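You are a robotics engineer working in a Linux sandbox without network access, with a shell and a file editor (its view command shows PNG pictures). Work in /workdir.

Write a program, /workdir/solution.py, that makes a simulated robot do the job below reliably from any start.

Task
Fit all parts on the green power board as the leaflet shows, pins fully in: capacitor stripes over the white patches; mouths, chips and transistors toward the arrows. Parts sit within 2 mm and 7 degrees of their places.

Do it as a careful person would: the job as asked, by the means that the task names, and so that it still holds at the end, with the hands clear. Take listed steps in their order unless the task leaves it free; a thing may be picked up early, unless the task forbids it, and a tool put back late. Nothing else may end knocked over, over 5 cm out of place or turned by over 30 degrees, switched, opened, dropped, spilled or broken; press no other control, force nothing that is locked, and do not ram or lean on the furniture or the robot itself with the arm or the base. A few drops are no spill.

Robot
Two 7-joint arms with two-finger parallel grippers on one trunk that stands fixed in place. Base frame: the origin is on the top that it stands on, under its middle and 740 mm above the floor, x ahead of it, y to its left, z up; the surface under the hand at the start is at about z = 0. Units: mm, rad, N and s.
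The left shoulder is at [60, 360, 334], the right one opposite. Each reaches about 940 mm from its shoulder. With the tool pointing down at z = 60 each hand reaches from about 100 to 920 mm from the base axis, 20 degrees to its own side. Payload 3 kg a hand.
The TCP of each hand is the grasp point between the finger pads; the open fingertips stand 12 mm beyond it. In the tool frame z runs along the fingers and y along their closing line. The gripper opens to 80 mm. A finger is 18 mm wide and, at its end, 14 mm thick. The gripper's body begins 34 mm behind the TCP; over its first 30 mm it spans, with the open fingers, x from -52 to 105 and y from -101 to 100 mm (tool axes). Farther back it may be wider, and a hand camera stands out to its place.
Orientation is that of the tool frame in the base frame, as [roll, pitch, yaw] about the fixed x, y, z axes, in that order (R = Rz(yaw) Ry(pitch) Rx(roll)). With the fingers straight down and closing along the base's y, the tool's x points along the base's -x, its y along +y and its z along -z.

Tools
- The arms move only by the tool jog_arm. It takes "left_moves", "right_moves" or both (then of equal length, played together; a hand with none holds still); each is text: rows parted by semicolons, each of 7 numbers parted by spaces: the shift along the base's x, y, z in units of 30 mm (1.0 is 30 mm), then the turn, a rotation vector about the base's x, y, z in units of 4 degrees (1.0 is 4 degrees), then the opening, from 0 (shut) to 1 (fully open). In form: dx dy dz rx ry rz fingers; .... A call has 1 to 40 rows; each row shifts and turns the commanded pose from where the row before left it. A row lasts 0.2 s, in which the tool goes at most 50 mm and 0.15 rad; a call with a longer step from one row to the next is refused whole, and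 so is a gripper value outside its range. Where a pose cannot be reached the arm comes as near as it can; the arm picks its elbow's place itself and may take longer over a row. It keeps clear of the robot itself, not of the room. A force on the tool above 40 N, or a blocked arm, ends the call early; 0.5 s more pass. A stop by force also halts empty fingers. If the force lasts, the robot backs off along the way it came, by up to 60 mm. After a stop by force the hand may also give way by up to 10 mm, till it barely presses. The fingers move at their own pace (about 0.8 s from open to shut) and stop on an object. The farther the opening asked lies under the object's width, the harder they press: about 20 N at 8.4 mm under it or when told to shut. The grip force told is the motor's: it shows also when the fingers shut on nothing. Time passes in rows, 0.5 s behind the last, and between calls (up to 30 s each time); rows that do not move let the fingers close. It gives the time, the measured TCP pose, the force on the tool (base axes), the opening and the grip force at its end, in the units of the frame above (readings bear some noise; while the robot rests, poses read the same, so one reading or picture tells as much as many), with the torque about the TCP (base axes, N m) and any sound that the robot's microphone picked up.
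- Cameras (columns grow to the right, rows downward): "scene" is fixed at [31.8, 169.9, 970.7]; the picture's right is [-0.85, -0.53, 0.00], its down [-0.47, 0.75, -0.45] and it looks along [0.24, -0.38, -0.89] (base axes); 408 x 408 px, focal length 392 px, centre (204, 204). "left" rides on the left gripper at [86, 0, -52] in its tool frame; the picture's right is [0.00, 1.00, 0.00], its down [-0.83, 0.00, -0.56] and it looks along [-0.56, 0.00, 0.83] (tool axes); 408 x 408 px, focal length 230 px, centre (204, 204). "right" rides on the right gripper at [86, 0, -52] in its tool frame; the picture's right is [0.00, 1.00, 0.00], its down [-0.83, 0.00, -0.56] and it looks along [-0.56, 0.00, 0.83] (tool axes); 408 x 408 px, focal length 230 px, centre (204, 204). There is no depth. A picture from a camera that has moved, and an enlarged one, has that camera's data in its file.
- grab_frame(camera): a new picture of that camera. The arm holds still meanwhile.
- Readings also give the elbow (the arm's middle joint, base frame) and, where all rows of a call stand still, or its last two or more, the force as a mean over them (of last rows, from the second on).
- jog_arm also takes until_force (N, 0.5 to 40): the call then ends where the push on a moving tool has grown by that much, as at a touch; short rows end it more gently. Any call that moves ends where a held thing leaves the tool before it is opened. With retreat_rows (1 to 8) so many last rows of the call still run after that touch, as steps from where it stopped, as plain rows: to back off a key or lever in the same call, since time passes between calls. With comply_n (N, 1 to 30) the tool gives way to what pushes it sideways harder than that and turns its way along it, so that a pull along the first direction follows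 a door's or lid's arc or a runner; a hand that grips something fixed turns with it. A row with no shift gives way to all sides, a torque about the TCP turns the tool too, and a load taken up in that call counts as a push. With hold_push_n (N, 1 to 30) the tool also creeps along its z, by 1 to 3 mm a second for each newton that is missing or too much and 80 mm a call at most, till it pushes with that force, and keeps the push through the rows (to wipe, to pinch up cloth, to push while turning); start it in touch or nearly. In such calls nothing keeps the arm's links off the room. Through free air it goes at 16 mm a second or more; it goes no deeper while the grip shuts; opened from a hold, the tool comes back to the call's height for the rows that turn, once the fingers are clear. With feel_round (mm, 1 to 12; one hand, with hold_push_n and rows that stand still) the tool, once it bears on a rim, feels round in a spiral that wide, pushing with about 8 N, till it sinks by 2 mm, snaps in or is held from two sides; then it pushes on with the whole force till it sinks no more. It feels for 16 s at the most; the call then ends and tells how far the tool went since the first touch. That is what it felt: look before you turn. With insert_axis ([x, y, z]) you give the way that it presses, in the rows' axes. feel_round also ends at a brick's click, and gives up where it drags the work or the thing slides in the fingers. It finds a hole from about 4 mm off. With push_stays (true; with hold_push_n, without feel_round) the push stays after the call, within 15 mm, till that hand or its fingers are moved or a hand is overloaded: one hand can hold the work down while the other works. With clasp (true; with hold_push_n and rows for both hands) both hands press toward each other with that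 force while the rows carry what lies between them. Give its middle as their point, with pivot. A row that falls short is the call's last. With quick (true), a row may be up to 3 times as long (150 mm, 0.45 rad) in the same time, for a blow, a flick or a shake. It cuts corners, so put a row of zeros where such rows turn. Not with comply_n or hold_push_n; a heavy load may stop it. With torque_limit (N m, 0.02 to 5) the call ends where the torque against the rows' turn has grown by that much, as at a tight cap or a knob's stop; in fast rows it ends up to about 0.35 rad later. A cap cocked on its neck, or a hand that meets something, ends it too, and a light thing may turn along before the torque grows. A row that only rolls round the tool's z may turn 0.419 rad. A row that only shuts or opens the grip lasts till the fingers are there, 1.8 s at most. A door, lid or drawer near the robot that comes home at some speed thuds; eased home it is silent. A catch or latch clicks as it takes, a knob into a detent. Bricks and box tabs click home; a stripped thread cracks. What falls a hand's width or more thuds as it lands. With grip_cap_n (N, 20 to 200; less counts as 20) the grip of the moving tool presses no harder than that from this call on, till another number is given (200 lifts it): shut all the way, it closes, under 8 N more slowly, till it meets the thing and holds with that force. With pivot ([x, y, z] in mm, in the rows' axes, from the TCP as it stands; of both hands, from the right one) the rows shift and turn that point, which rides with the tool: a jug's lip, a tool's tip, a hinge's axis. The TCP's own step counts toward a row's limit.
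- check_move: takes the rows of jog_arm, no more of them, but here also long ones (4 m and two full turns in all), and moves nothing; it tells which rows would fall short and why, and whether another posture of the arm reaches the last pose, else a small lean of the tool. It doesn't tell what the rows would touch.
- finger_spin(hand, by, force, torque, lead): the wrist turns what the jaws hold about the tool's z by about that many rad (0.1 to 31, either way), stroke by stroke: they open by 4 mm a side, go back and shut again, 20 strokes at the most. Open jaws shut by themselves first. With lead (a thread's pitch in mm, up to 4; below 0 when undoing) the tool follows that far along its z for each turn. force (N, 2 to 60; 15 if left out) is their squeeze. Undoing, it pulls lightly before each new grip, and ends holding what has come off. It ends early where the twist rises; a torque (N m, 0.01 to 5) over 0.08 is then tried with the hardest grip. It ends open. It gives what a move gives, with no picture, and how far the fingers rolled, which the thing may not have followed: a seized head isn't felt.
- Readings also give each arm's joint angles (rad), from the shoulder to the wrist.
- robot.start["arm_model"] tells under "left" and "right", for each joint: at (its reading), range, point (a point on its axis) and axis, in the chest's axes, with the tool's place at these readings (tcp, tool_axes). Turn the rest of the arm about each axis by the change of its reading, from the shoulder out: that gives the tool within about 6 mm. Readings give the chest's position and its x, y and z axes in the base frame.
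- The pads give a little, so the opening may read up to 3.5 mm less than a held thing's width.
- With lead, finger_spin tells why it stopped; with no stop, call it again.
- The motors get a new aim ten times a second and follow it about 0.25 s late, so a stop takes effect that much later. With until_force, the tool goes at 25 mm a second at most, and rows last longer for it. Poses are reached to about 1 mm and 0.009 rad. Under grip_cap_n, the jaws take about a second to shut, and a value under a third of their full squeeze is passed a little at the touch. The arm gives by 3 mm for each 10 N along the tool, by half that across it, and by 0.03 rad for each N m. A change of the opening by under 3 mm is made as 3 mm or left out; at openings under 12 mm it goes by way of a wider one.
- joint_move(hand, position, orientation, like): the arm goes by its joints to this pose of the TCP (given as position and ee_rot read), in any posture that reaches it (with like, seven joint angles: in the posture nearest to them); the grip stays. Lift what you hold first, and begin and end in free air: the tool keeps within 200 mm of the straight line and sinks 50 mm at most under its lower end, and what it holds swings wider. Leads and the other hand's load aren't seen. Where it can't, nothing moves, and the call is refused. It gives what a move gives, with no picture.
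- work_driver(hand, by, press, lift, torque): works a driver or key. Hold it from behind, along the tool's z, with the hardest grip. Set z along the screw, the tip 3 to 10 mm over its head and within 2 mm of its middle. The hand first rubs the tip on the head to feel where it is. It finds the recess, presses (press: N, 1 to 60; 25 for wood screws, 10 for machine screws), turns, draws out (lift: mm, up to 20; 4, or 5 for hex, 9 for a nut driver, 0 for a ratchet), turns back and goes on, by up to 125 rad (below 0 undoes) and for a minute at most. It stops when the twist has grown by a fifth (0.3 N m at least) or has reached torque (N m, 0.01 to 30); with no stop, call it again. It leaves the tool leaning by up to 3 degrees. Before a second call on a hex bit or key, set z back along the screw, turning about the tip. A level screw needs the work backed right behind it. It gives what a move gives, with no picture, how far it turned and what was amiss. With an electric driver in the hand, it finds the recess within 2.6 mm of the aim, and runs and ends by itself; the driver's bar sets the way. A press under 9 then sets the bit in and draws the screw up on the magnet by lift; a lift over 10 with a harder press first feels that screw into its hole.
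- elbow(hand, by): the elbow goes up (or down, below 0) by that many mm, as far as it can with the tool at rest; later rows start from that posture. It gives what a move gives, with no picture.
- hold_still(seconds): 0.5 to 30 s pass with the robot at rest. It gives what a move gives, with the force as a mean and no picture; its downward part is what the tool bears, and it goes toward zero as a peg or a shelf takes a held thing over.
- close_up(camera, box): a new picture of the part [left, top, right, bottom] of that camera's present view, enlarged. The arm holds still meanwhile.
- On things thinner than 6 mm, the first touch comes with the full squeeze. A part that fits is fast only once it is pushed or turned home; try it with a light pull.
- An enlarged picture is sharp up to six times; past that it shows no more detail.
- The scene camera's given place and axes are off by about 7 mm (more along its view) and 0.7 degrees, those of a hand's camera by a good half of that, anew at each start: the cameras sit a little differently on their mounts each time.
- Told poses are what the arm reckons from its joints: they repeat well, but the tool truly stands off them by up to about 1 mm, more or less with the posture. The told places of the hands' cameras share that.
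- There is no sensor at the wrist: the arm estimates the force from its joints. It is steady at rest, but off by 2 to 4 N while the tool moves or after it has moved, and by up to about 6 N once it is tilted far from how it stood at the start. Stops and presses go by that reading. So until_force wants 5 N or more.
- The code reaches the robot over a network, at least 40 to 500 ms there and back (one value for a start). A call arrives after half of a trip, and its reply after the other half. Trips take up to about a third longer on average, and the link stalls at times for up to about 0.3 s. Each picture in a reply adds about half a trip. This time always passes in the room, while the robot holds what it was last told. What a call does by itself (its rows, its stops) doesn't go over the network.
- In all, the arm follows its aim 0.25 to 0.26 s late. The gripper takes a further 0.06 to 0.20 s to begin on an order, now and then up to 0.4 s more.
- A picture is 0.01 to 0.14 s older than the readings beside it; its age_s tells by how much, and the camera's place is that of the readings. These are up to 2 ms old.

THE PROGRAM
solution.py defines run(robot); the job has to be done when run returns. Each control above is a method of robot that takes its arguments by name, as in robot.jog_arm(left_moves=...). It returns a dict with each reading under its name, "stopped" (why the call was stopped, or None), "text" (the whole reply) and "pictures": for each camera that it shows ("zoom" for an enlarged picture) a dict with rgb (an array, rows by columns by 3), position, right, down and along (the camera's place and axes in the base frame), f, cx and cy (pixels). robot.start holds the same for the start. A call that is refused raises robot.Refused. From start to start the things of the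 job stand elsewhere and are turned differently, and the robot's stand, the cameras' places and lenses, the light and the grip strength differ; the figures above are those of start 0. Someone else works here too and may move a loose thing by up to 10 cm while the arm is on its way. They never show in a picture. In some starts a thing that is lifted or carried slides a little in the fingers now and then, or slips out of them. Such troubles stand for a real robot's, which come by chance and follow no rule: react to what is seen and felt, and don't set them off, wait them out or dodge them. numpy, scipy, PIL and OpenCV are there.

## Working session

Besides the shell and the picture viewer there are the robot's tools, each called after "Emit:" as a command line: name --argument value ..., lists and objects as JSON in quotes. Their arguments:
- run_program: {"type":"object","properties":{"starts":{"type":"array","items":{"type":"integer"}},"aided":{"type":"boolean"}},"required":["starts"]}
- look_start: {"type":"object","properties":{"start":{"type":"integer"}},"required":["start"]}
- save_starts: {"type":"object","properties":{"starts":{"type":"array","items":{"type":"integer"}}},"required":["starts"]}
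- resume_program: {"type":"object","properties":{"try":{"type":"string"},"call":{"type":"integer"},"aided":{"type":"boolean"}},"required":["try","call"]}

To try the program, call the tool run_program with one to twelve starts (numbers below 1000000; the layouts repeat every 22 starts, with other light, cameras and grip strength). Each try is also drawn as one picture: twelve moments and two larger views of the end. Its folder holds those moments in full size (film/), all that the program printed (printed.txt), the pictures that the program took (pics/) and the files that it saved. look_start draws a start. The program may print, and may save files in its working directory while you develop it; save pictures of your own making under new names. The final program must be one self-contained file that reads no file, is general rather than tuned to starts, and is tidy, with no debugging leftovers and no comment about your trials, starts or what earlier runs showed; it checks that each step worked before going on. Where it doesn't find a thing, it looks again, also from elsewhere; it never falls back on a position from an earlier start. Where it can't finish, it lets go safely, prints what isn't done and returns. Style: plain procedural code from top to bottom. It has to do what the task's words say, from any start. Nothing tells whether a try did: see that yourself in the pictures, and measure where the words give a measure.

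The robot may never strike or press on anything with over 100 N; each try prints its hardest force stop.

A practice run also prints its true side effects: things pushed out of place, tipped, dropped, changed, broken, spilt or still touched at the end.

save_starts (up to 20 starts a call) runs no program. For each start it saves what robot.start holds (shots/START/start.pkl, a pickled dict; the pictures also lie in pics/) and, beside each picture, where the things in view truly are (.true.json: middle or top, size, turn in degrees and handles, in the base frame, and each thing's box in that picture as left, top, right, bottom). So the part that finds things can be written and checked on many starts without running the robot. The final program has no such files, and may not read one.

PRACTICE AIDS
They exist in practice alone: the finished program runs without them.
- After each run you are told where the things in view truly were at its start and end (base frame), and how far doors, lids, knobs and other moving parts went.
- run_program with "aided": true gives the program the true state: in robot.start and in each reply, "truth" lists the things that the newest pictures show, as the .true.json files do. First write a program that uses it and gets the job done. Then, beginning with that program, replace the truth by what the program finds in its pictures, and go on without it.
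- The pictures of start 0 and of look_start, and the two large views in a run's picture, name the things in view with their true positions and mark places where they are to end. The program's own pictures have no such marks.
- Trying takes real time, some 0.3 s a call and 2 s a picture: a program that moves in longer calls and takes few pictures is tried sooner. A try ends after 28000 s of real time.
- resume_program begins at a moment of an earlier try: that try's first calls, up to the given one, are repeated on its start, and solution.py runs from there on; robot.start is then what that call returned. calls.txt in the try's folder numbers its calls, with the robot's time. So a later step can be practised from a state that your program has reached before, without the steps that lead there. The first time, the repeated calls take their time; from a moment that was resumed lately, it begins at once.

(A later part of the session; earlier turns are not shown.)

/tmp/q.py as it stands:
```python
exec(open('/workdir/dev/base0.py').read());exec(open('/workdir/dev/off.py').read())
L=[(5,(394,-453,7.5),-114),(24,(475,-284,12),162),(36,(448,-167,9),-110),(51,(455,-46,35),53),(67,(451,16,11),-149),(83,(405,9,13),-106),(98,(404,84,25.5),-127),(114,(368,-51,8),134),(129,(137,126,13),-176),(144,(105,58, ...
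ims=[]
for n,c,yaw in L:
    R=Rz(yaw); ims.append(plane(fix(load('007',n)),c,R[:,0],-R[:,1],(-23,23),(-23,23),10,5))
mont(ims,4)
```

```bash
cd /workdir && cat src/p5_fit.py && cat src/p2_arm.py
```

```text
# ---------------------------------------------------------------- fitting a model to pictures

ON_BENCH = (4, 4, 0.5, 0.05, 0.05, 0.3)  # how far a first guess of a loose part's pose is trusted


def likeness(rgb, paint):
    """How well colours agree with a paint (a name, or an array of numbers): 0 to 1."""
    number = PAINT_NAMES.index(paint) if isinstance(paint, str) else paint
    hue, pale, deep, width, dark, bright = np.moveaxis(PAINT_TABLE[number], -1, 0)
    r, g, b = np.moveaxis(rgb, -1, 0)
    value = np.maximum(np.maximum(r, g), b)
    x, y = r - (g + b) / 2, (g - b) * 0.866
    cos, sin = np.cos(np.radians(hue)), np.sin(np.radians(hue))
    along, across = x * cos + y * sin, np.abs(y * cos - x * sin)
    off = np.maximum(np.maximum(pale * value - along, along - deep * value), 0) ** 2
    off += np.maximum(across - width * value, 0) ** 2
    off = off / (1.5 + 0.035 * value) ** 2 + np.maximum(np.maximum(dark - value, value - bright), 0) ** 2 / 150
    return np.exp(-off / 2)


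def mark_bench(view):
    """Adds to a view where it shows the foam pads, and how much each pixel looks like bare mat or foam."""
    rgb = cv2.GaussianBlur(view["rgb"], (0, 0), 0.8)
    mat, foam = likeness(rgb, "mat"), likeness(rgb, "foam")
    dimmest = 0.75 * np.median(rgb[mat > 0.5, 2]) if (mat > 0.5).mean() > 0.1 else 70
    count, labels, stats, _ = cv2.connectedComponentsWithStats(
        cv2.morphologyEx(((foam > 0.5) & (rgb[..., 0] > dimmest)).astype(np.uint8), cv2.MORPH_OPEN, disc(3)))
    view["pads"] = np.zeros(mat.shape, np.uint8)
    for label in range(1, count):
        if stats[label, 4] > 300 * (view["f"] / view["camera"][2, 3]) ** 2:
            cv2.fillConvexPoly(view["pads"], cv2.convexHull(cv2.findNonZero((labels == label).astype(np.uint8))), 1)
    if view["pads"].any():
        foam *= (rgb[..., 0] > 0.5 * np.median(rgb[view["pads"] > 0, 0])) * cv2.dilate(view["pads"], disc(3))
        mat = np.maximum(mat, foam)
    view["bare"] = mat
    return view


def disc(radius):
    return cv2.getStructuringElement(cv2.MORPH_ELLIPSE, (2 * int(round(radius)) + 1,) * 2)


def gain(rgb, bare, paint):
    """What it counts for a pose that it puts this paint on these colours."""
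    return likeness(rgb, paint) * (1.5 - bare) - 0.5 - 0.3 * bare


def in_sight(model, pose, view, points):
    """Which points of a part a picture shows: neither the part itself nor a blind is in the way."""
    eye = carry(inverse(pose), view["camera"][:3, 3])
    pixels = project(view, carry(pose, points))
    seen = (pixels > 3).all(1) & (pixels < len(view["rgb"]) - 4).all(1) & (first_hit(model["pack"], eye, points)[1] < 0.4)
    for T, pack in view["blinds"]:
        seen &= first_hit(pack, carry(inverse(T), view["camera"][:3, 3]), carry(inverse(T) @ pose, points))[1] < 0
    return seen


def profiles(pose, view, points, along, reach):
    """The colours on short lines across edges: their directions in space, steps in mm, and colours."""
    points, along = carry(pose, points), along @ pose[:3, :3].T
    rays = points - view["camera"][:3, 3]
    across = unit(np.cross(along, rays))
    step = max(0.15, 0.7 * np.linalg.norm(rays, axis=1).mean() / view["f"])
    steps = np.arange(-int(reach / step) - 8, int(reach / step) + 9) * step
    lines = points[:, None] + steps[:, None] * across[:, None]
    colours = sum(sample(view["rgb"], project(view, lines + k * along[:, None])) for k in (-0.45, 0, 0.45)) / 3
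    return points, across, steps, colours


def best_peaks(steps, strength, evidence, reach):
    """On each line the place of the likeliest peak, and its evidence."""
    before, at, after = strength[:, :-2], strength[:, 1:-1], strength[:, 2:]
    evidence = evidence[:, 1:-1] * (at >= before) * (at > after)
    rows, k = np.arange(len(at)), (evidence * np.exp(-0.5 * (steps[1:-1] / reach * 1.5) ** 2)).argmax(1)
    before, at, after = before[rows, k], at[rows, k], after[rows, k]
    fine = np.clip((after - before) / np.maximum(2 * (2 * at - before - after), 1e-6), -0.5, 0.5)
    return steps[k + 1] + fine * (steps[1] - steps[0]), evidence[rows, k]


def measure_edges(model, pose, view, reach):
    """Points on the visible edges, directions across them, how far off they show, and the evidence."""
    eye, edges = carry(inverse(pose), view["camera"][:3, 3]), model["edges"]
    toward = unit(eye - edges[:, :3])
    one, two = (edges[:, 6:9] * toward).sum(1), (edges[:, 9:12] * toward).sum(1)
    sharp = (edges[:, 6:9] * edges[:, 9:12]).sum(1) < 0.75
    useful = ((one > 0) != (two > 0)) | (sharp & (np.minimum(one, two) > 0.12))
    edges = edges[useful & (np.abs((edges[:, 3:6] * toward).sum(1)) < 0.9)]
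    edges = edges[in_sight(model, pose, view, edges[:, :3])]
    if not len(edges):
        return np.zeros((0, 8))
    points, across, steps, colours = profiles(pose, view, edges[:, :3], edges[:, 3:6], reach)
    colours = (colours[:, :-1] + colours[:, 1:]) / 2
    jump = np.linalg.norm(colours[:, 5:-3] - colours[:, 3:-5], axis=2)
    sides = [(colours[:, 1:-7] + colours[:, 2:-6]) / 2, (colours[:, 6:-2] + colours[:, 7:-1]) / 2]
    solids = [first_hit(model["pack"], eye, edges[:, :3] + k * across @ pose[:3, :3])[0] for k in (-0.45, 0.45)]
    paints = [model["paints"][np.where(a < 0, b, a)][:, None] for a, b in (solids, solids[::-1])]
    evidence = jump / (jump + 5 + 0.06 * np.maximum(*sides).max(2))
    for side, solid, paint in zip(sides, solids, paints):
        like, floor = likeness(side, paint), np.where(paint == MIRROR, 0.6, 0.12)
        evidence *= np.where(solid[:, None] < 0, 1 - 0.7 * like * (1 - likeness(side, "mat")), floor + (1 - floor) * like)
    off, evidence = best_peaks((steps[4:-5] + steps[5:-4]) / 2, jump, evidence, reach)
    return np.c_[points, across, off, evidence][np.maximum(*solids) >= 0]


def measure_pins(model, pose, view, reach):
    """The same for the pins, which show as thin lines that differ from both their sides."""
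    pins = model["pins"][in_sight(model, pose, view, model["pins"])]
    if not len(pins):
        return np.zeros((0, 8))
    points, across, steps, colours = profiles(pose, view, pins, np.tile([0, 0, 1.0], (len(pins), 1)), reach + 1)
    wide, half = min(7, int(round(1.0 / (steps[1] - steps[0])))), max(1, int(0.46 / (steps[1] - steps[0])))
    at = np.arange(7, len(steps) - 7)
    ridge = np.mean([np.minimum(*(np.linalg.norm(colours[:, at + k] - colours[:, at + side], axis=2)
                                  for side in (-wide, wide))) for k in range(-half, half + 1)], axis=0)
    off, evidence = best_peaks(steps[at], ridge, ridge ** 2 / (ridge ** 2 + 25 ** 2), reach)
    return np.c_[points, across, off, evidence]


def shifted(view, wobble):
    """The view with its camera moved by its share of the error between the arms' reckonings."""
    return dict(view, camera=shift(*(view.get("slack", np.zeros((3, 3))) @ wobble)) @ view["camera"])


def refine(kind, pose, views, reaches=(3, 2, 1.2, 0.7), wobble=(0, 0, 0), trust=(4, 4, 4, 0.3, 0.3, 0.3), prior=None):
    """Moves a pose till the part's edges and pins lie on those of the pictures."""
    model, wobble = MODELS[kind], np.array(wobble, float)
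    prior = (pose if prior is None else prior) @ shift(*model["middle"])
    firm = np.r_[1 / np.array(trust), 1, 1, 1] ** 2
    for reach in reaches:
        middle, rows = carry(pose, model["middle"]), []
        for view in views:
            for measure, weight in ((measure_edges, 1), (measure_pins, 2)):
                m = measure(model, pose, shifted(view, wobble), reach)
                rows.append(np.c_[m[:, 3:6], np.cross(m[:, :3] - middle, m[:, 3:6]),
                                  -m[:, 3:6] @ view.get("slack", np.zeros((3, 3))), m[:, 6], weight * m[:, 7]])
        rows = np.vstack(rows)
        J, off, evidence = rows[:, :9], rows[:, 9], rows[:, 10]
        pull, x = np.r_[difference(pose @ shift(*model["middle"]), prior), -wobble], np.zeros(9)
        for scale in reach * np.array([1, 0.6, 0.4, 0.3]):
            w = 4 * evidence / (1 + ((off - J @ x) / scale) ** 2) ** 2
            x = np.linalg.solve(J.T * w @ J + np.diag(firm), J.T @ (w * off) + firm * pull)
        pose = twist(x[3:6], middle + x[:3]) @ shift(*-middle) @ pose
        wobble = wobble + x[6:]
    return judge(kind, pose, views, wobble)


def judge(kind, pose, views, wobble=np.zeros(3)):
    """How well a pose explains the pictures: a sum, and the shares of colours, edges and pins that agree."""
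    model, colours, edges, pins = MODELS[kind], [], [], []
    for view in views:
        view, skin = shifted(view, wobble), model["skin"]
        toward = unit(carry(inverse(pose), view["camera"][:3, 3]) - skin[:, :3])
        facing = (toward * skin[:, 3:6]).sum(1)
        mirrored = (2 * facing[:, None] * skin[:, 3:6] - toward) @ pose[:3, :3].T @ view.get("up", (0, 0, 1))
        telling = (facing > 0.1) & ((skin[:, 7] != MIRROR) | (mirrored > 0))  # bright metal that mirrors the bench isn't
        skin, facing = skin[telling], facing[telling]
        seen = in_sight(model, pose, view, skin[:, :3])
        if seen.any():
            pixels = project(view, carry(pose, skin[seen, :3]))[None]
            gains = gain(sample(view["rgb"], pixels), sample(view["bare"], pixels), skin[seen, 7].astype(int))[0]
            colours.append(np.c_[gains, (skin[:, 6] * facing)[seen]])
        for found, measure in ((edges, measure_edges), (pins, measure_pins)):
            m = measure(model, pose, view, 0.6)
            found.append(m[:, 7] * np.exp(-0.5 * (m[:, 6] / 0.35) ** 2))
    colours, edges, pins = np.vstack(colours + [[0, 1]]), np.concatenate(edges), np.concatenate(pins)
    return dict(kind=kind, pose=pose, wobble=wobble, colours=np.average(colours[:, 0], weights=colours[:, 1]),
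                edges=edges.sum() / max(len(edges), 1), pins=pins.sum() / max(len(pins), 1),
                score=0.3 * colours[:, 0] @ colours[:, 1] + (edges - 0.2).sum() + 4 * (pins - 0.3).sum())


def attitudes(tilts, step):
    """Orientations of a part: a group with all headings for each side that may be up."""
    return [[turn("z", heading) @ turn("x", tilt) @ turn("z", roll) for heading in range(0, 360, 15)] for tilt in tilts
            for roll in (range(0, 360, step) if 0 < tilt < 180 else [0])]


RESTING = attitudes((0, 90, 180), 90)
LEANING = attitudes((20, 45, 70, 115, 150), 45)


def match_templates(kind, view, spot, reach, groups):
    """For each group of orientations the one, and the place near the spot, that suits a picture best."""
    model, cell, half = MODELS[kind], 1.4, 22
    eye = view["camera"][:3, 3]
    depth, ahead = np.linalg.norm(spot - eye), unit(spot - eye)
    right = unit(np.cross(view["camera"][:3, 1], ahead))
    axes = np.array([right, np.cross(ahead, right), ahead])
    steps = np.arange(-int(reach / cell) - half, int(reach / cell) + half + 1) * cell
    plane = spot + np.stack(np.meshgrid(steps, steps), -1) @ axes[:2]
    pixels = project(view, plane)
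    rgb = sample(cv2.GaussianBlur(view["rgb"], (0, 0), 0.25 * cell * view["f"] / depth), pixels)
    inside = ((pixels > 0) & (pixels < len(view["rgb"]))).all(2)
    gains = {paint: (gain(rgb, sample(view["bare"], pixels), paint) * inside).astype(np.float32) for paint in set(model["paints"])}
    found = []
    for group in groups:
        tries = []
        for T in group:
            R = axes @ T[:3, :3]
            skin = model["skin"][model["skin"][:, 3:6] @ R[2] < 0.1]
            p = (skin[:, :3] - model["middle"] - 0.4 * skin[:, 3:6]) @ R.T
            order = np.argsort(-p[:, 2])
            cells = np.rint(p[order, :2] / (1 + p[order, 2:] / depth) / cell).astype(int) + half
            template = np.full((2 * half + 1,) * 2, -1)
            template[cells[:, 1], cells[:, 0]] = skin[order, 7]
            total = sum(cv2.matchTemplate(G, (template == paint).astype(np.float32), cv2.TM_CCORR) for paint, G in gains.items())
            _, best, _, (i, j) = cv2.minMaxLoc(total)
            tries.append((best, placed(T, plane[j + half, i + half]) @ shift(*-model["middle"])))
        found.append(max(tries, key=lambda item: item[0]))
    return sorted(found, key=lambda item: -item[0])


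def set_down(kind, pose, eye):
    """The pose moved along the line of sight till the part rests on the bench."""
    model = MODELS[kind]
    for _ in range(2):
        body, tips, middle = (carry(pose, p) for p in (model["skin"][::5, :3], model["tips"], model["middle"]))
        level = BOARD_TOP if 0 < S["furniture"][map_cells(middle)] < 30 else 0
        under = np.maximum(FOAM_TOP * S["foam"][map_cells(body[:, None] + 2 * BALL[::2])].min(1), level)
        in_holes = any(PLACES[n][0] == kind and np.linalg.norm((S["board"] @ place_pose(n) - pose)[:2, 3]) < 4
                       for n in range(len(PLACES)))
        sink = min(np.percentile(body[:, 2] - under, 2), tips[:, 2].min() - level + PIN_LENGTH * in_holes)
        pose = shift(*(middle - eye) * sink / (eye - middle)[2]) @ pose
    return pose


def rests(fit):
    """Whether a pose is one in which the part stays by itself on a level top."""
    up = fit["pose"][2, :3]
    return np.abs(up).max() > 0.98 or fit["kind"] in ROUND and abs(up[2]) < 0.15


def merit(fit):
    return fit["score"] * (1 if rests(fit) else 0.85)


def twins(kind, pose, flips):
    """The poses in which a part would have much the same outline."""
    middle = shift(*MODELS[kind]["middle"])
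    rolls = range(0, 360, 20) if kind in ROUND else (0, 180)
    return [pose @ middle @ turn("x", flip) @ turn("z", roll) @ inverse(middle) for flip in flips for roll in rolls]


def best_twin(fit, views, doubt=0, flips=(0, 180), **options):
    """The fit turned the way round that explains the pictures best, if that is better by more than the doubt."""
    kind = fit["kind"]
    fits = sorted((judge(kind, T, views, fit["wobble"]) for T in twins(kind, fit["pose"], flips)), key=lambda f: -f["score"])
    fits = [refine(kind, f["pose"], views, (1.5, 1, 0.7), f["wobble"], **options) for f in fits[:4]]
    return max(fits + [fit], key=lambda f: f["score"] - doubt * (apart(f["pose"], fit["pose"])[1] > 90))


def best_height(fit, views):
    """The fit to the first of two views, moved up along its line of sight to where the second has the part."""
    sight = views[0]["camera"][:3, 3] - carry(fit["pose"], MODELS[fit["kind"]]["middle"])
    fits = [refine(fit["kind"], shift(*sight * up / sight[2]) @ fit["pose"], views, (3, 2)) for up in range(0, 40, 6)]
    best = refine(fit["kind"], max(fits, key=lambda f: f["score"])["pose"], views)
    return best if best["pose"][2, 3] > fit["pose"][2, 3] + 4 and convincing(best) else fit


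def recognise(kind, view, spot, reach):
    """The likeliest fits of a loose part near a spot to one picture from above, the best first."""
    eye, fits = view["camera"][:3, 3], []
    for groups, count in ((RESTING, 4), (LEANING, 8)):
        rough = match_templates(kind, view, spot, reach, groups)[:count]
        some = [refine(kind, set_down(kind, T, eye), [view], trust=ON_BENCH) for _, T in rough]
        fits += [best_twin(f, [view], trust=ON_BENCH) for f in sorted(some, key=lambda f: -f["score"])[:2]]
    return sorted(fits, key=merit, reverse=True)

# ---------------------------------------------------------------- the arms

def read_arm_model():
    start = S["robot"].start
    chest = shift(*start["chest position"])
    chest[:3, :3] = np.array(start["chest axes"]).T
    S["arms"] = {}
    for hand in HANDS:
        m = start["arm_model"][hand]
        tool = shift(*m["tcp"])
        tool[:3, :3] = Rotation.from_matrix(np.array(m["tool_axes"]).T).as_matrix()
        S["arms"][hand] = dict(at=np.array(m["at"]), range=np.array(m["range"]), tool=chest @ tool,
                               point=carry(chest, m["point"]), axis=unit(np.array(m["axis"]) @ chest[:3, :3].T))


def forward(hand, q):
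    """Tool pose at these joint angles, and a point and the axis of each joint."""
    m = S["arms"][hand]
    R, p = np.eye(3), np.zeros(3)
    points, axes = np.empty((7, 3)), np.empty((7, 3))
    for i, step in enumerate(Rotation.from_rotvec(m["axis"] * (q - m["at"])[:, None]).as_matrix()):
        points[i], axes[i] = R @ m["point"][i] + p, R @ m["axis"][i]
        R = R @ step
        p = points[i] - R @ m["point"][i]
    T = shift(*p)
    T[:3, :3] = R
    return T @ m["tool"], points, axes


def posture(hand, T, near=None):
    """Joint angles for a tool pose, with the elbow up and some way from the joints' ends, or None."""
    m = S["arms"][hand]
    low, high = m["range"][:, 0] + JOINT_MARGIN, m["range"][:, 1] - JOINT_MARGIN
    wrist = T[:3, 3] - 207 * T[:3, 2] - m["point"][0]
    if not 150 < np.linalg.norm(wrist) < 800:
        return None
    if near is None:
        q, n = np.array([np.arctan2(wrist[1], wrist[0]) * m["axis"][0, 2], 0.2, 0, 2.0, 0, 1.0, 0]), 6
        q[6] = difference(forward(hand, q)[0], T)[3:] @ forward(hand, q)[2][6]
    else:
        q, n = np.array(near, float), 7
        low, high = np.minimum(low, q - 0.01), np.maximum(high, q + 0.01)
    for _ in range(40):
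        now, points, axes = forward(hand, q)
        error = difference(now, T) / [300, 300, 300, 1, 1, 1]
        if np.abs(error).max() < 0.001:
            q[6] = (q[6] - low[6]) % (2 * np.pi) + low[6]
            return q if q[6] < high[6] + 0.001 else None
        J = np.r_[np.cross(axes, now[:3, 3] - points).T / 300, axes.T]
        J[:, :n] *= ((q > low) & (q < high) | (J.T @ error * (low + high - 2 * q) > 0))[:n]
        back = J.T @ np.linalg.inv(J @ J.T + 0.001 * np.eye(6))
        step = back @ error + (np.eye(7) - back @ J)[:, 2] * -q[2] * min(0.5, 5 * np.abs(error).max())
        q += step / max(1, 2 * np.abs(step).max())
        q[:n] = np.clip(q, low, high)[:n]
    return None


def command(name, **arguments):
    """Calls the robot, keeps its reading, and notes where a part has left the fingers."""
    before = {hand: tool(hand)[:3, 3] for hand in HANDS}
    reply = getattr(S["robot"], name)(**arguments)
    if "left_position" in reply:
        S["reading"] = reply
        for hand in HANDS:
            if S["held"][hand] and gap(hand) < 0.6:
                S["held"][hand], S["lost at"] = None, [tool(hand)[:3, 3], before[hand]]
    return reply


def tool(hand):
    T = shift(*S["reading"][hand + "_position"])
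    T[:3, :3] = Rotation.from_euler("xyz", S["reading"][hand + "_ee_rot"]).as_matrix()
    return T


def joints(hand):
    return np.array(S["reading"][hand + "_joint angles"])


def gap(hand):
    return S["reading"][hand + "_finger_gap"]


def row(move, opening):
    """A row of jog_arm for a shift and rotation vector."""
    return " ".join("%.5f" % x for x in (*move[:3] / 30, *np.degrees(move[3:]) / 4, min(opening / 80, 1)))


def rows_through(hand, poses, step):
    """Rows of jog_arm that lead from the commanded pose through these poses."""
    rows, last = [], S["aim"][hand]
    for T in poses:
        d = difference(last, T)
        n = int(np.ceil(max(np.linalg.norm(d[:3]) / step, np.linalg.norm(d[3:]) / 0.14, 1e-6)))
        rows += [row(d / n, S["opening"][hand])] * n
        last = T
    return rows


def follow(hand, poses, step=42.0, **options):
    """Moves through the poses; tells whether the hand got to the last without a stop."""
    rows = rows_through(hand, poses, step)
    for i in range(0, len(rows), 40):
        reply = command("jog_arm", **{hand + "_moves": ";".join(rows[i:i + 40])}, **options)
        if reply["stopped"]:
            S["aim"][hand] = tool(hand)
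            return False
    S["aim"][hand] = poses[-1]
    distance, turned = apart(tool(hand), poses[-1])
    if distance > 5 or turned > 2:
        S["aim"][hand] = tool(hand)
        return False
    return True
```

```bash
cd /workdir && cat dev/q.py | head -30; cat dev/l.py; grep -n -E "=====|RESULT" runs/033_start73/log.txt | head -50; awk '/===== .*fuse/,/RESULT/' runs/033_start73/log.txt | cut -c1-170 | head -70
```

```text
exec(open('/workdir/dev/o.py').read())
# q.py COLS run:n run:n ... ; run:tag picks all pics with that tag
ims=[]; cols=int(sys.argv[1]); sz=min(408,1224//cols); Ds={}
for a in sys.argv[2:]:
    run,ns=a.split(':'); D=Ds.setdefault(run,None) or dump(run); Ds[run]=D
    for n in ns.split(','):
        idx=[int(n)] if n.isdigit() else list(range(int(n.split('-')[0]),int(n.split('-')[1])+1)) if n[0].isdigit() else [i for i,p in enumerate(list.__iter__(D['pics'])) if p['tag']==n]
        for i in idx:
            p=D['pics'][i]; im=cv2.resize((255*(p['rgb']/255.)**.75).astype(np.uint8),(sz,sz),interpolation=cv2.INTER_AREA)
            cv2.putText(im,'%s:%d %s %s'%(run.split('start')[-1],i,p['hand'][0],p['tag']),(2,14),0,.5,(255,255,0)); ims.append(im)
mont(ims[:30],cols)
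import sys,re,glob
# l.py run:part[:from:count] ...
for a in sys.argv[1:]:
    run,part,*r=a.split(':'); lo=int(r[0]) if r else 0; cnt=int(r[1]) if len(r)>1 else 30
    L=open(glob.glob('/workdir/runs/%s/log.txt'%(run if '_' in run else sorted(glob.glob('/workdir/runs/*_start'+run))[-1].split('/')[-1]))[0]).read().split('\n'); on=False; out=[]
    for l in L:
        if '===== ' in l: on=l.split('===== ')[1].split()[0]==part
        if not on or re.search(r'--- locate|own_fit|seating_grips|  meet |follow . True|SOUND|scan|LOST|has_slipped -> False|sight_place ->|foam_shift|inspect -> \{',l): continue
        if 'follow' in l and 'foam' not in l and ('joint 7' in l or l.rstrip().endswith(']')): continue
        l=re.sub(r'^\s*(\d+)\s+\d+',r'\1',l); l=re.sub(r' +',' ',l)
        l=re.sub(r'examine <[^>]*> -> \[\[4 ','EX ',l); l=re.sub(r'\] pic\d+\]','',l); l=re.sub(r'(p\d+)-\d+',r'\1',l); l=re.sub(r'<[a-z ]+ (?=[-\d])','<',l)
        for x,y in (('choose_grip ->','G'),('look_again ->','LA'),('take_hold ->','TH'),('measure_held','MH'),('put_down -> None','PD'),('the commanded pose is now the measured one',''),('-> ',''),('stopped',''),('the held thing left the tool','LOST'),('False','F'),('True','T'),('hand over','HO'),('examine','EX'),('-0.0','0'),('0.0','0'),('pic','')): l=l.replace(x,y)
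        l=re.sub(r'(\{\S+ \S+ \S+ c[\d.]+) [-\d.]+ [-\d.]+ ([-\d]+)\.?\d*',r'\1 z\2',l)
        l=l.strip()[:120]
        if out and re.sub(r'^\d+','',out[-1])==re.sub(r'^\d+','',l): continue
        out.append(l)
    print('##',a,len(out)); print(' | '.join(out[lo:lo+cnt]))
4:  42   73  ===== 0 relay
25:  79  163  RESULT 0 True 90s 
26:  79  163  ===== 1 film capacitor
59: 149  269  RESULT 1 True 106s examine2 put_down1
60: 149  269  ===== 2 film capacitor
91: 213  363  RESULT 2 True 94s examine2 put_down1
92: 213  363  ===== 3 fuse holder
256: 574 1163  RESULT 3 False 800s examine39 put_down6 survey2
257: 574 1163  ===== 4 orange terminal
288: 641 1282  RESULT 4 True 118s examine2 put_down1
289: 641 1282  ===== 5 green terminal
321: 710 1396  RESULT 5 True 114s examine2 put_down1
322: 710 1396  ===== 6 drum inductor
346: 755 1472  RESULT 6 True 76s 
347: 755 1472  ===== 7 drum inductor
373: 813 1561  RESULT 7 True 89s 
374: 813 1561  ===== 8 small capacitor
405: 880 1672  RESULT 8 True 111s examine2 put_down1
406: 880 1672  ===== 9 small capacitor
437: 941 1770  RESULT 9 True 99s examine2 put_down1
438: 941 1770  ===== 10 small capacitor
469:1008 1876  RESULT 10 True 106s examine2 put_down1
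470:1008 1876  ===== 11 small capacitor
496:1066 1984  RESULT 11 True 107s 
497:1066 1984  ===== 12 control card
535:1150 2120  RESULT 12 True 136s examine3 put_down1
536:1150 2120  ===== 13 transformer
566:1210 2223  RESULT 13 True 103s examine2 put_down1
567:1210 2223  ===== 14 ring choke
588:1250 2293  RESULT 14 True 70s 
589:1250 2293  ===== 15 large capacitor
621:1322 2424  RESULT 15 True 131s examine2 put_down1
622:1322 2424  ===== 16 large capacitor
646:1370 2515  RESULT 16 True 91s 
647:1370 2515  ===== 17 heat sink
674:1426 2612  RESULT 17 True 97s 
675:1426 2612  ===== 18 heat sink
707:1499 2739  RESULT 18 True 126s examine3 put_down1
733:1513 2757  ===== 3 fuse holder
844:1778 3234  RESULT 3 False 477s examine14 put_down4 STOP1
872:1790 3249  ===== 3 fuse holder
 213  363  ===== 3 fuse holder
 213  363  seating_grips 3 -> [32 {l seat w12 c0.6 -0.0 0.0 15.0 sl0 cl-0}]   
 213  363  --- locate fuse holder
 217  368  examine <fuse ho 454 457 6 t92 s137 c0.94 e0.31 p0.00> -> None  p55-55 
 220  379  examine <fuse ho 484 -347 6 t91 s126 c0.73 e0.37 p0.01> -> [[4 <fuse ho 483 -347 6 t93 s180 c0.89 e0.53 p0.86>] pic56]  p56-56 
 220  379  choose_grip -> {r moveR w32+10 c5.3 -2.3 6.8 1.3 sl93 cl87}   
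 226  396  look_again -> <fuse ho 483 -347 6 t91 s319 c0.75 e0.44 p0.85>  p57-57 
 226  396  choose_grip -> {r moveR w31+10 c5.4 -2.3 7.2 1.6 sl91 cl88}   
 230  403  take_hold -> True g16.3/25.4 N37  
 238  415  put_down -> None   
 238  415  --- locate fuse holder
 241  418  examine <fuse ho 440 -40 7 t90 s500 c1.00 e1.00 p0.00> -> None  p58-58 
 243  426  examine <fuse ho 388 -268 8 t180 s34 c0.65 e0.28 p0.00> -> None  p59-59 
 245  434  examine <fuse ho 15 -42 8 t176 s66 c0.76 e0.13 p0.00> -> None  p60-60 
 247  441  examine <fuse ho 14 38 6 t89 s61 c0.57 e0.16 p0.00> -> None  p61-61 
 251  455  examine <fuse ho -88 -232 6 t91 s27 c0.42 e0.18 p0.01> -> None  p62-62 
 251  455     REFUSED joint_move right [-162. -186.  659.] it found no way there; nothing moved
 256  475  examine <fuse ho 292 302 13 t1 s-6 c0.12 e0.10 p0.00> -> None  p63-63 
 258  484  examine <fuse ho 438 -345 9 t172 s62 c0.48 e0.31 p0.01> -> None  p64-64 
 260  492  examine <fuse ho 151 234 9 t176 s61 c0.56 e0.24 p0.01> -> None  p65-65 
 262  497  examine <fuse ho 440 304 16 t87 s40 c0.57 e0.23 p0.21> -> None  p66-66 
 264  503  examine <fuse ho 320 375 6 t90 s10 c0.69 e0.14 p0.00> -> None  p67-67 
 267  515  examine <fuse ho 155 -483 16 t91 s12 c0.40 e0.16 p0.03> -> None  p68-68 
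 270  524  examine <fuse ho 306 316 6 t92 s37 c0.35 e0.15 p0.00> -> None  p69-69 
 273  538  examine <fuse ho 175 -594 8 t179 s11 c0.23 e0.15 p0.00> -> None  p70-70 
 276  548  examine <fuse ho 230 24 6 t89 s17 c0.28 e0.12 p0.00> -> None  p71-71 
 278  554  examine <fuse ho 213 -190 6 t91 s26 c0.35 e0.07 p0.00> -> None  p72-72 
 280  562  scan (440 -40 7) -> None  p73-73 
 282  565  examine <fuse ho 240 35 6 t90 s9 c0.43 e0.20 p0.00> -> None  p74-74 
 284  573   scan (162 254 0) -> None  p75-75 
 286  577   scan (472 252 0) -> None  p76-76 
 288  580   scan (471 -8 0) -> None  p77-77 
 290  583   scan (161 -6 0) -> None  p78-78 
 292  586   scan (160 -266 0) -> None  p79-79 
 294  589   scan (470 -268 0) -> None  p80-80 
 296  593   scan (469 -528 0) -> None  p81-81 
 299  597   scan (159 -526 0) -> None  p82-82 
 299  597  survey -> None  p75-82 
 301  602  examine <fuse ho 208 -219 6 t88 s130 c0.94 e0.16 p0.00> -> None  p83-83 
 303  607  examine <fuse ho 202 -199 6 t90 s29 c0.92 e0.12 p0.00> -> None  p84-84 
 305  616  examine <fuse ho 421 -332 6 t95 s15 c0.25 e0.13 p0.00> -> None  p85-85 
 309  632  examine <fuse ho -76 186 8 t179 s2 c0.20 e0.08 p0.00> -> None  p86-86 
 314  649  examine <fuse ho 442 304 16 t86 s20 c0.26 e0.25 p0.17> -> None  p87-87 
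 317  658  examine <fuse ho 155 -484 16 t90 s-0 c0.27 e0.15 p0.02> -> None  p88-88 
 320  666  examine <fuse ho 175 -594 8 t179 s10 c0.21 e0.17 p0.00> -> None  p89-89 
 323  678  examine <fuse ho 304 311 13 t1 s15 c0.22 e0.09 p0.00> -> None  p90-90 
 325  684  scan_board -> None  p91-91 cpu9
 328  698   scan (163 484 0) -> None  p92-92 
 330  701   scan (473 482 0) -> None  p93-93 
 332  705   scan (621 142 0) -> None  p94-94 
 334  708   scan (320 -137 0) -> None  p95-95 
 338  717   scan (619 -418 0) -> None  p96-96 
 340  720   scan (318 -637 0) -> None  p97-97 
 344  728   scan (-11 -416 0) -> None  p98-98 
 348  738   scan (20 -136 0) -> None  p99-99 
 351  746   scan (-9 144 0) -> None  p100-100 
 351  746  survey -> None  p92-100 cpu10
 354  752  examine <fuse ho 427 649 13 t4 s112 c0.84 e0.29 p0.00> -> [[4 <fuse ho 428 646 13 t179 s137 c1.00 e0.68 p0.03>] pic101]  p101-101 
 354  752  choose_grip -> {l hand over w32+10 c1.8 0.0 2.1 2.9 sl160 cl-90}   
 357  757  look_again -> <fuse ho 429 645 8 t177 s233 c0.84 e0.48 p0.01>  p102-102 
 357  757  choose_grip -> {l hand over w32+10 c1.8 0.0 2.5 1.6 sl160 cl-90}   
 362  765  take_hold -> False g42.2/21.6 N0  
 362  765  --- locate fuse holder
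 364  767  examine <fuse ho 429 645 8 t177 s500 c1.00 e1.00 p0.00> -> [[4 <fuse ho 428 645 13 t180 s138 c1.00 e0.71 p0.02>] pic103]  p103-103 
 364  767  choose_grip -> {l hand over w12+10 c2.2 -2.1 0.0 -5.6 sl160 cl-0}   
 367  773  look_again -> <fuse ho 428 644 14 t179 s256 c0.94 e0.62 p0.02>  p104-104 
 367  773  choose_grip -> {l hand over w12+10 c2.3 -2.1 0.0 -5.6 sl160 cl-0}   
 370  778  take_hold -> True g11.5/21.6 N38  
 377  792   measure_held [pic105 pic106] -> None   
 378  795  hand_over -> {l hand over w12+10 c2.3 -2.1 0.0 -5.6 sl160 cl-0} g11.5/30.7 N38 p105-106 
```

```bash
cd /workdir && cat src/p3_world.py | sed -n 1,303p
```

```text
# ---------------------------------------------------------------- keeping clear of things

def box_skin(box, spacing):
    """Points on the faces of a box."""
    axes = [np.linspace(box[i], box[i + 1], int(np.ceil((box[i + 1] - box[i]) / spacing)) + 1) for i in (0, 2, 4)]
    points = np.stack(np.meshgrid(*axes, indexing="ij"), -1).reshape(-1, 3)
    return points[((points == box[0::2]) | (points == box[1::2])).any(1)]


FINGER_SKIN = np.vstack([box_skin(b, 4.6) for b in FINGER])
PALM_SKIN = np.vstack([box_skin(np.add(b, [-2, 2, -2, 2, -1, 1]), 12) for b in PALM])
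BALL = unit(np.array([p for p in itertools.product((-1, 0, 1), repeat=3) if any(p)], float))


def finger_skin(opening):
    one = FINGER_SKIN + [0, opening / 2, 0]
    return np.vstack([one, one * [1, -1, 1]])


def finger_boxes(least, most):
    """The boxes that both fingers sweep between two openings."""
    one = np.array(FINGER) + [0, 0, least / 2, most / 2, 0, 0]
    return np.vstack([one, one[:, [0, 1, 3, 2, 4, 5]] * [1, 1, -1, -1, 1, 1]])


def place_pose(number):
    _, x, y, degrees = PLACES[number]
    return shift(x, y, BOARD_TOP) @ turn("z", degrees)


def map_cells(points):
    cells = np.rint(carry(inverse(S["board"]), points)[..., :2] - MAP_CORNER).astype(int)
    return np.clip(cells[..., 0], 0, MAP_SIZE[0] - 1), np.clip(cells[..., 1], 0, MAP_SIZE[1] - 1)


def bin_pose(index):
    x, y, degrees, _ = BINS[index]
    return shift(x + np.sign(x) * S["bins aside"][index], y, 0) @ turn("z", degrees)


def map_furniture(leaflet, doubt):
    """Heights of the bench and of what stands on it for good, on a 1 mm grid."""
    H = np.zeros(MAP_SIZE, np.float32)
    x0, y0 = MAP_CORNER
    cells = np.stack([*np.mgrid[x0:x0 + MAP_SIZE[0], y0:y0 + MAP_SIZE[1]], H], -1)
    for pose, margin in ((leaflet, doubt), NEXT_LEAFLET):
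        x, y, _ = np.moveaxis(carry(inverse(pose), cells), 2, 0)
        ramp = np.clip((y + 1 + margin / 2) * np.tan(np.radians(LEAFLET[2])), 0, LEAFLET[1])
        np.maximum(H, ramp * (np.abs(x) < LEAFLET[0] + margin), out=H)
    for left, right, near, far, height in FURNITURE:
        H[left - x0:right - x0 + 1, near - y0:far - y0 + 1] = height
    for index, (*box, height) in itertools.product((0, 1), BIN):
        corners = carry(shift(-x0, -y0, 0) @ bin_pose(index), [(a, b, 0) for a in box[:2] for b in box[2:]])
        cv2.fillConvexPoly(H, cv2.convexHull(np.rint(corners[:, 1::-1]).astype(np.int32)), height)
    for hand, (outline, height) in itertools.product(HANDS, FOOT):
        i, j = map_cells(S["arms"][hand]["point"][0] + [(x, y * side, 0) for x, y in outline for side in (1, -1)])
        cv2.fillConvexPoly(H, cv2.convexHull(np.c_[j, i].astype(np.int32)), height)
    feet = [(*MAST, 2000)] + [(*S["arms"][hand]["point"][0, :2], 75, 140) for hand in HANDS]
    for x, y, radius, height in feet:
        i, j = map_cells([x, y, 0])
        cv2.circle(H, (int(j), int(i)), radius, height, -1)
    unseen = S.get("furniture", 1) > 0  # what hasn't been seen bare counts as covered
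    S["clutter"] = (np.where(unseen, TALLEST, S.get("clutter", 0)) * (H == 0)).astype(np.uint8)
    S["furniture"], S["foam"] = H, S.get("foam", np.zeros(MAP_SIZE, np.uint8))
    map_heights()


def grown(H, radius):
    size = 2 * radius + 1
    shape = cv2.MORPH_ELLIPSE if radius < 10 else cv2.MORPH_RECT
    return cv2.dilate(H, cv2.getStructuringElement(shape, (size, size)))


def draw_part(H, kind, pose):
    for solid in MODELS[kind]["solids"]:
        corners = carry(pose, solid)
        i, j = map_cells(corners)
        i0, j0 = i.min(), j.min()
        patch = H[i0:i.max() + 1, j0:j.max() + 1]
        outline = cv2.convexHull(np.c_[j - j0, i - i0].astype(np.int32))
        np.maximum(patch, cv2.fillConvexPoly(np.zeros_like(patch), outline, float(corners[:, 2].max())), out=patch)


def map_heights():
    """Brings the height maps up to date: as they are, and grown by some safety margins."""
    known = np.zeros(MAP_SIZE, np.float32)
    for fit in S["seen"]:
        draw_part(known, fit["kind"], shift(0, 0, 4) @ fit["pose"])
    known, ground = grown(known, 10), FOAM_TOP * S["foam"]
    fixed = np.maximum(S["furniture"], ground)
    for number in S["fitted"]:
        draw_part(fixed, PLACES[number][0], S["board"] @ place_pose(number))
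    H = np.maximum(fixed, np.where((S["clutter"] >= CLUTTER) & (known > 0), known, ground + S["clutter"]))
    S["heights"] = {radius: grown(H, radius) for radius in (0, 1, 3, 6, 20)}
    S["heights"]["fixed"] = grown(fixed, 2)


def headroom(points, margin):
    """How far the lowest of these points is over whatever lies within the margin around it."""
    return (points[..., 2] - (S["heights"][margin][map_cells(points)] if "heights" in S else 195)).min(-1)


def hand_room(T, opening, margin):
    """How far the hand is over what lies under it, with this margin round the fingers."""
    return min(headroom(carry(T, finger_skin(opening)), margin),
               headroom(carry(T, PALM_SKIN), margin if margin == "fixed" else 3))


def ball_room(middles):
    """How far the hand's balls, at these places, are from where the robot stops them before the foot of either arm."""
    balls = middles[..., None, :] - [S["arms"][hand]["point"][0] * [1, 1, 0] for hand in HANDS]
    foot = np.linalg.norm(balls - [3, 0, 80], axis=-1) - 90
    column = np.linalg.norm(balls - np.clip(balls, [0, 0, 120], [0, 0, 334]), axis=-1) - 47
    return (np.minimum(foot, column) - HAND_BALLS[:, 3:]).min((-2, -1))


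def foot_room(T):
    return ball_room(carry(T, HAND_BALLS[:, :3]))


def arm_balls(T, points, axes):
    """The arm as a chain of balls, in the order of ARM_RADII."""
    shoulder, elbow, wrist = points[1], points[3], points[5]
    return np.array([shoulder - [0, 0, 250], shoulder - [0, 0, 165], shoulder - [0, 0, 80],
                     shoulder - 70 * axes[1], shoulder + 70 * axes[1], *np.linspace(shoulder, points[2], 4)[:3],
                     elbow - 55 * axes[3], elbow + 55 * axes[3], *np.linspace(elbow, wrist, 5)[1:4],
                     wrist - 45 * axes[5], wrist + 45 * axes[5],
                     *carry(T, [(0, 0, -215), (0, 0, -140), (0, -65, -70), (0, 0, -70), (0, 65, -70), (90, 0, -65), (0, 0, -15)])])


def ball_gaps(one, two):
    return np.linalg.norm(one[:, None] - two, axis=2) - ARM_RADII[:, None] - ARM_RADII


def arm_room(hand, q, other=None):
    """The arm's least distance from its own foot and, at the given joint angles, the other arm; -1 if it meets the room."""
    T, points, axes = forward(hand, q)
    middles = arm_balls(T, points, axes)
    if headroom((middles[8:17, None] + ARM_RADII[8:17, None, None] * BALL).reshape(-1, 3), 6) < 5:
        return -1
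    room = min(ball_gaps(middles, middles)[13:, :6].min(), foot_room(T) - 1)
    return room if other is None else min(room, ball_gaps(middles, arm_balls(*forward(OTHER[hand], other))).min())


def hand_is_clear(hand, T, margin):
    """Whether the hand, with room for a part if it holds one, keeps this margin."""
    skin = [PALM_SKIN[::2], finger_skin(S["opening"][hand])[::5]]
    if S["held"][hand]:
        skin.append(BALL * 26 + [0, 0, 14])
    return headroom(carry(T, np.vstack(skin)), margin) > margin


def strain(hand, q):
    """A cost for a posture: 0 where the arm is at ease."""
    ends = S["arms"][hand]["range"]
    room = np.minimum(q - ends[:, 0], ends[:, 1] - q)
    return 4 * np.maximum(0.3 - room, 0).sum() + 2 * max(1.3 - q[3], 0) + 2 * max(abs(q[2]) - 0.3, 0)


def effort(hand, poses, other=TUCKED):
    """What the worst of these poses costs the arm, or None if it does not get to all of them."""
    if min(map(foot_room, poses)) < ARM_MARGIN:
        return None
    q, worst = None, 0
    for T in poses:
        q, last = posture(hand, T, q), q
        if q is None or abs(q[2]) > 1.6 or last is not None and np.abs(q - last).max() > 1:
            return None
        room = arm_room(hand, q, other)
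        if room < ARM_MARGIN:
            return None
        worst = max(worst, strain(hand, q) + max(45 - room, 0) / 20)
    return worst


# ---------------------------------------------------------------- getting about

def back(T, distance):
    return T @ shift(0, 0, -distance)


def line(A, B, spacing=15):
    """Poses on the straight way from A to B."""
    d = difference(A, B)
    n = int(max(np.linalg.norm(d[:3]), 150 * np.linalg.norm(d[3:])) / spacing) + 1
    return [placed(twist(d[3:] * k) @ A, A[:3, 3] + d[:3] * k) for k in np.arange(1, n + 1) / n]


def swing_is_clear(hand, start, end, least):
    """Whether the arm can go straight from one set of joint angles to the other, keeping this much room."""
    way = np.linspace(start, end, int(np.abs((end - start) * [1, 1, 1, 1, 0.7, 0.7, 0.5]).max() / 0.05) + 2)
    return (all(hand_is_clear(hand, forward(hand, q)[0], 20) for q in (*way[::-5], *way))
            and all(arm_room(hand, q, joints(OTHER[hand])) > least for q in (*way[::-6], *way[1::2])))


def route(hand, start, end):
    """Postures through which the arm can swing from one to the other, or None."""
    least = np.clip(min(arm_room(hand, q, joints(OTHER[hand])) for q in (start, end)) - 3, 0, 30)
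    if swing_is_clear(hand, start, end, least):
        return [end]
    chance, trees, ends = np.random.default_rng(0), ([[start]], [[end]]), S["arms"][hand]["range"]
    for attempt in range(150):
        via = start + (end - start) * (0.5 + (chance.random(7) - 0.5) * min(attempt / 10, 1))
        via[1:6] += (TUCKED - via)[1:6] * chance.random() * min(0.15 + attempt / 20, 1)
        via[[1, 3, 5]] += chance.normal(0, 1, 3) * min(attempt / 80, 0.5)
        via = np.clip(via, ends[:, 0] + 0.15, ends[:, 1] - 0.15)
        if max(arm_balls(*forward(hand, via))[:, 2]) > 800 or not swing_is_clear(hand, via, via, least):
            continue
        ways = [next((way for way in tree if swing_is_clear(hand, way[-1], via, least)), None) for tree in trees]
        if all(ways):
            return ways[0][1:] + [via] + ways[1][::-1]
        for tree, way in zip(trees, ways):
            if way and len(tree) < 5 and attempt > 15:
                tree.append(way + [via])
    return None


def hops(hand, start, end):
    """Postures on the straight way between which the tool neither sags nor bulges much."""
    spots = np.array([forward(hand, q)[0][:3, 3] for q in np.linspace(start, end, 9)])
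    bulge = np.linalg.norm(spots - np.linspace(spots[0], spots[-1], 9), axis=1).max()
    if bulge < 140 and spots[:, 2].min() > spots[[0, -1], 2].min() - 30 and np.abs(end - start).max() < 2.6:
        return [end]
    return hops(hand, start, (start + end) / 2) + hops(hand, (start + end) / 2, end)


def swing(hand, end):
    """Moves the joints to these angles; tells whether the arm got there."""
    for q in hops(hand, joints(hand), end):
        T = forward(hand, q)[0]
        try:
            reply = command("joint_move", hand=hand, position=T[:3, 3].tolist(), like=q.tolist(),
                            orientation=Rotation.from_matrix(T[:3, :3]).as_euler("xyz").tolist())
            arrived = not reply["stopped"] and apart(tool(hand), T)[0] < 5
            S["aim"][hand] = T if arrived else tool(hand)
        except S["robot"].Refused:
            steps = np.linspace(joints(hand), q, int(np.abs(q - joints(hand)).max() / 0.08) + 2)[1:]
            arrived = follow(hand, [forward(hand, between)[0] for between in steps])
        if not arrived or np.abs(joints(hand) - q).max() > 0.7:
            return False
    return True


def gateways(hand, T, q):
    """Poses in free air from which the hand can come straight to this one, with their postures, the best first."""
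    opening, found = S["opening"][hand], []
    least_room, least_foot = min(hand_room(T, opening, 1), 1) - 1, min(foot_room(T), ARM_MARGIN + 1) - 1
    ways = [(0, 0, 1), -T[:3, 2]] + [(x, y, 0.6) for x, y in arc(0.8, start=0, step=45, end=315)]
    for distance, (index, way) in itertools.product((0, 30, 60, 100, 150, 220), enumerate(ways)):
        gate = shift(*np.multiply(way, distance)) @ T
        if index and not distance or any(distance == d for _, d, _, _ in found) and index > 1:
            continue
        if not (hand_is_clear(hand, shift(0, 0, -15) @ gate, 20)
                and all(foot_room(P) > least_foot and hand_room(P, opening, 1) > least_room for P in line(T, gate))):
            continue
        angles = posture(hand, gate, q) if distance else q
        room = -1 if angles is None or np.abs(angles - q).max() > 1 else arm_room(hand, angles, joints(OTHER[hand]))
        if room > ARM_MARGIN:
            found.append((distance + 40 * (index > 1) + 8 * max(28 - room, 0), distance, gate, angles))
        if sum(cost < distance + 1 for cost, *_ in found) > 2:
            break
    return [(gate, angles) for _, _, gate, angles in sorted(found, key=lambda item: item[0])]


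def travel(hand, T, goal=None):
    """Takes the hand through free air to a pose; tells whether it got there."""
    goal, held = posture(hand, T) if goal is None else goal, S["held"][hand]
    if goal is None or arm_room(hand, goal, joints(OTHER[hand])) < ARM_MARGIN:
        return False
    if np.abs(goal - joints(hand)).max() < 0.5 and all(hand_is_clear(hand, P, 6) for P in line(S["aim"][hand], T)):
        if follow(hand, [T]):
            return True
    entries = gateways(hand, T, goal)
    for rank in (0, 1, 2):
        exits = gateways(hand, S["aim"][hand], joints(hand)) or [(S["aim"][hand], joints(hand))]
        if not entries or S["held"][hand] != held:
            break
        (way_out, first), (way_in, last) = exits[min(rank, len(exits) - 1)], entries[min(rank, len(entries) - 1)]
        way = route(hand, first, last)
        if way and apart(way_out, S["aim"][hand])[0] > 1:
            way = follow(hand, [way_out], step=30) and way
            if way and np.abs(joints(hand) - first).max() > 0.15:
                way = route(hand, joints(hand), last)
        if way and all(swing(hand, q) for q in way):
            return apart(way_in, T)[0] < 1 or follow(hand, [T], step=30)
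    return False


def park(hand):
    """Folds the arm over its own shoulder, out of the other one's way."""
    T = forward(hand, TUCKED)[0]
    if apart(S["aim"][hand], T)[0] < 1 or travel(hand, T, TUCKED):
        return True
    toward = T[:3, 3] + [170, 0, -100] - tool(hand)[:3, 3]
    follow(hand, [shift(0, 0, 50) @ tool(hand), shift(*unit(toward) * 80 + [0, 0, 50]) @ tool(hand)], step=15, until_force=15)
    return travel(hand, T, TUCKED)


def work_with(hand):
    if not park(OTHER[hand]) and park(hand):
        park(OTHER[hand])
    S["working"] = hand
```

```bash
cd /workdir && OMP_NUM_THREADS=1 python3 dev/q.py 3 033_start73:58,73,77,56,101,104
```

```text
(no output)
```

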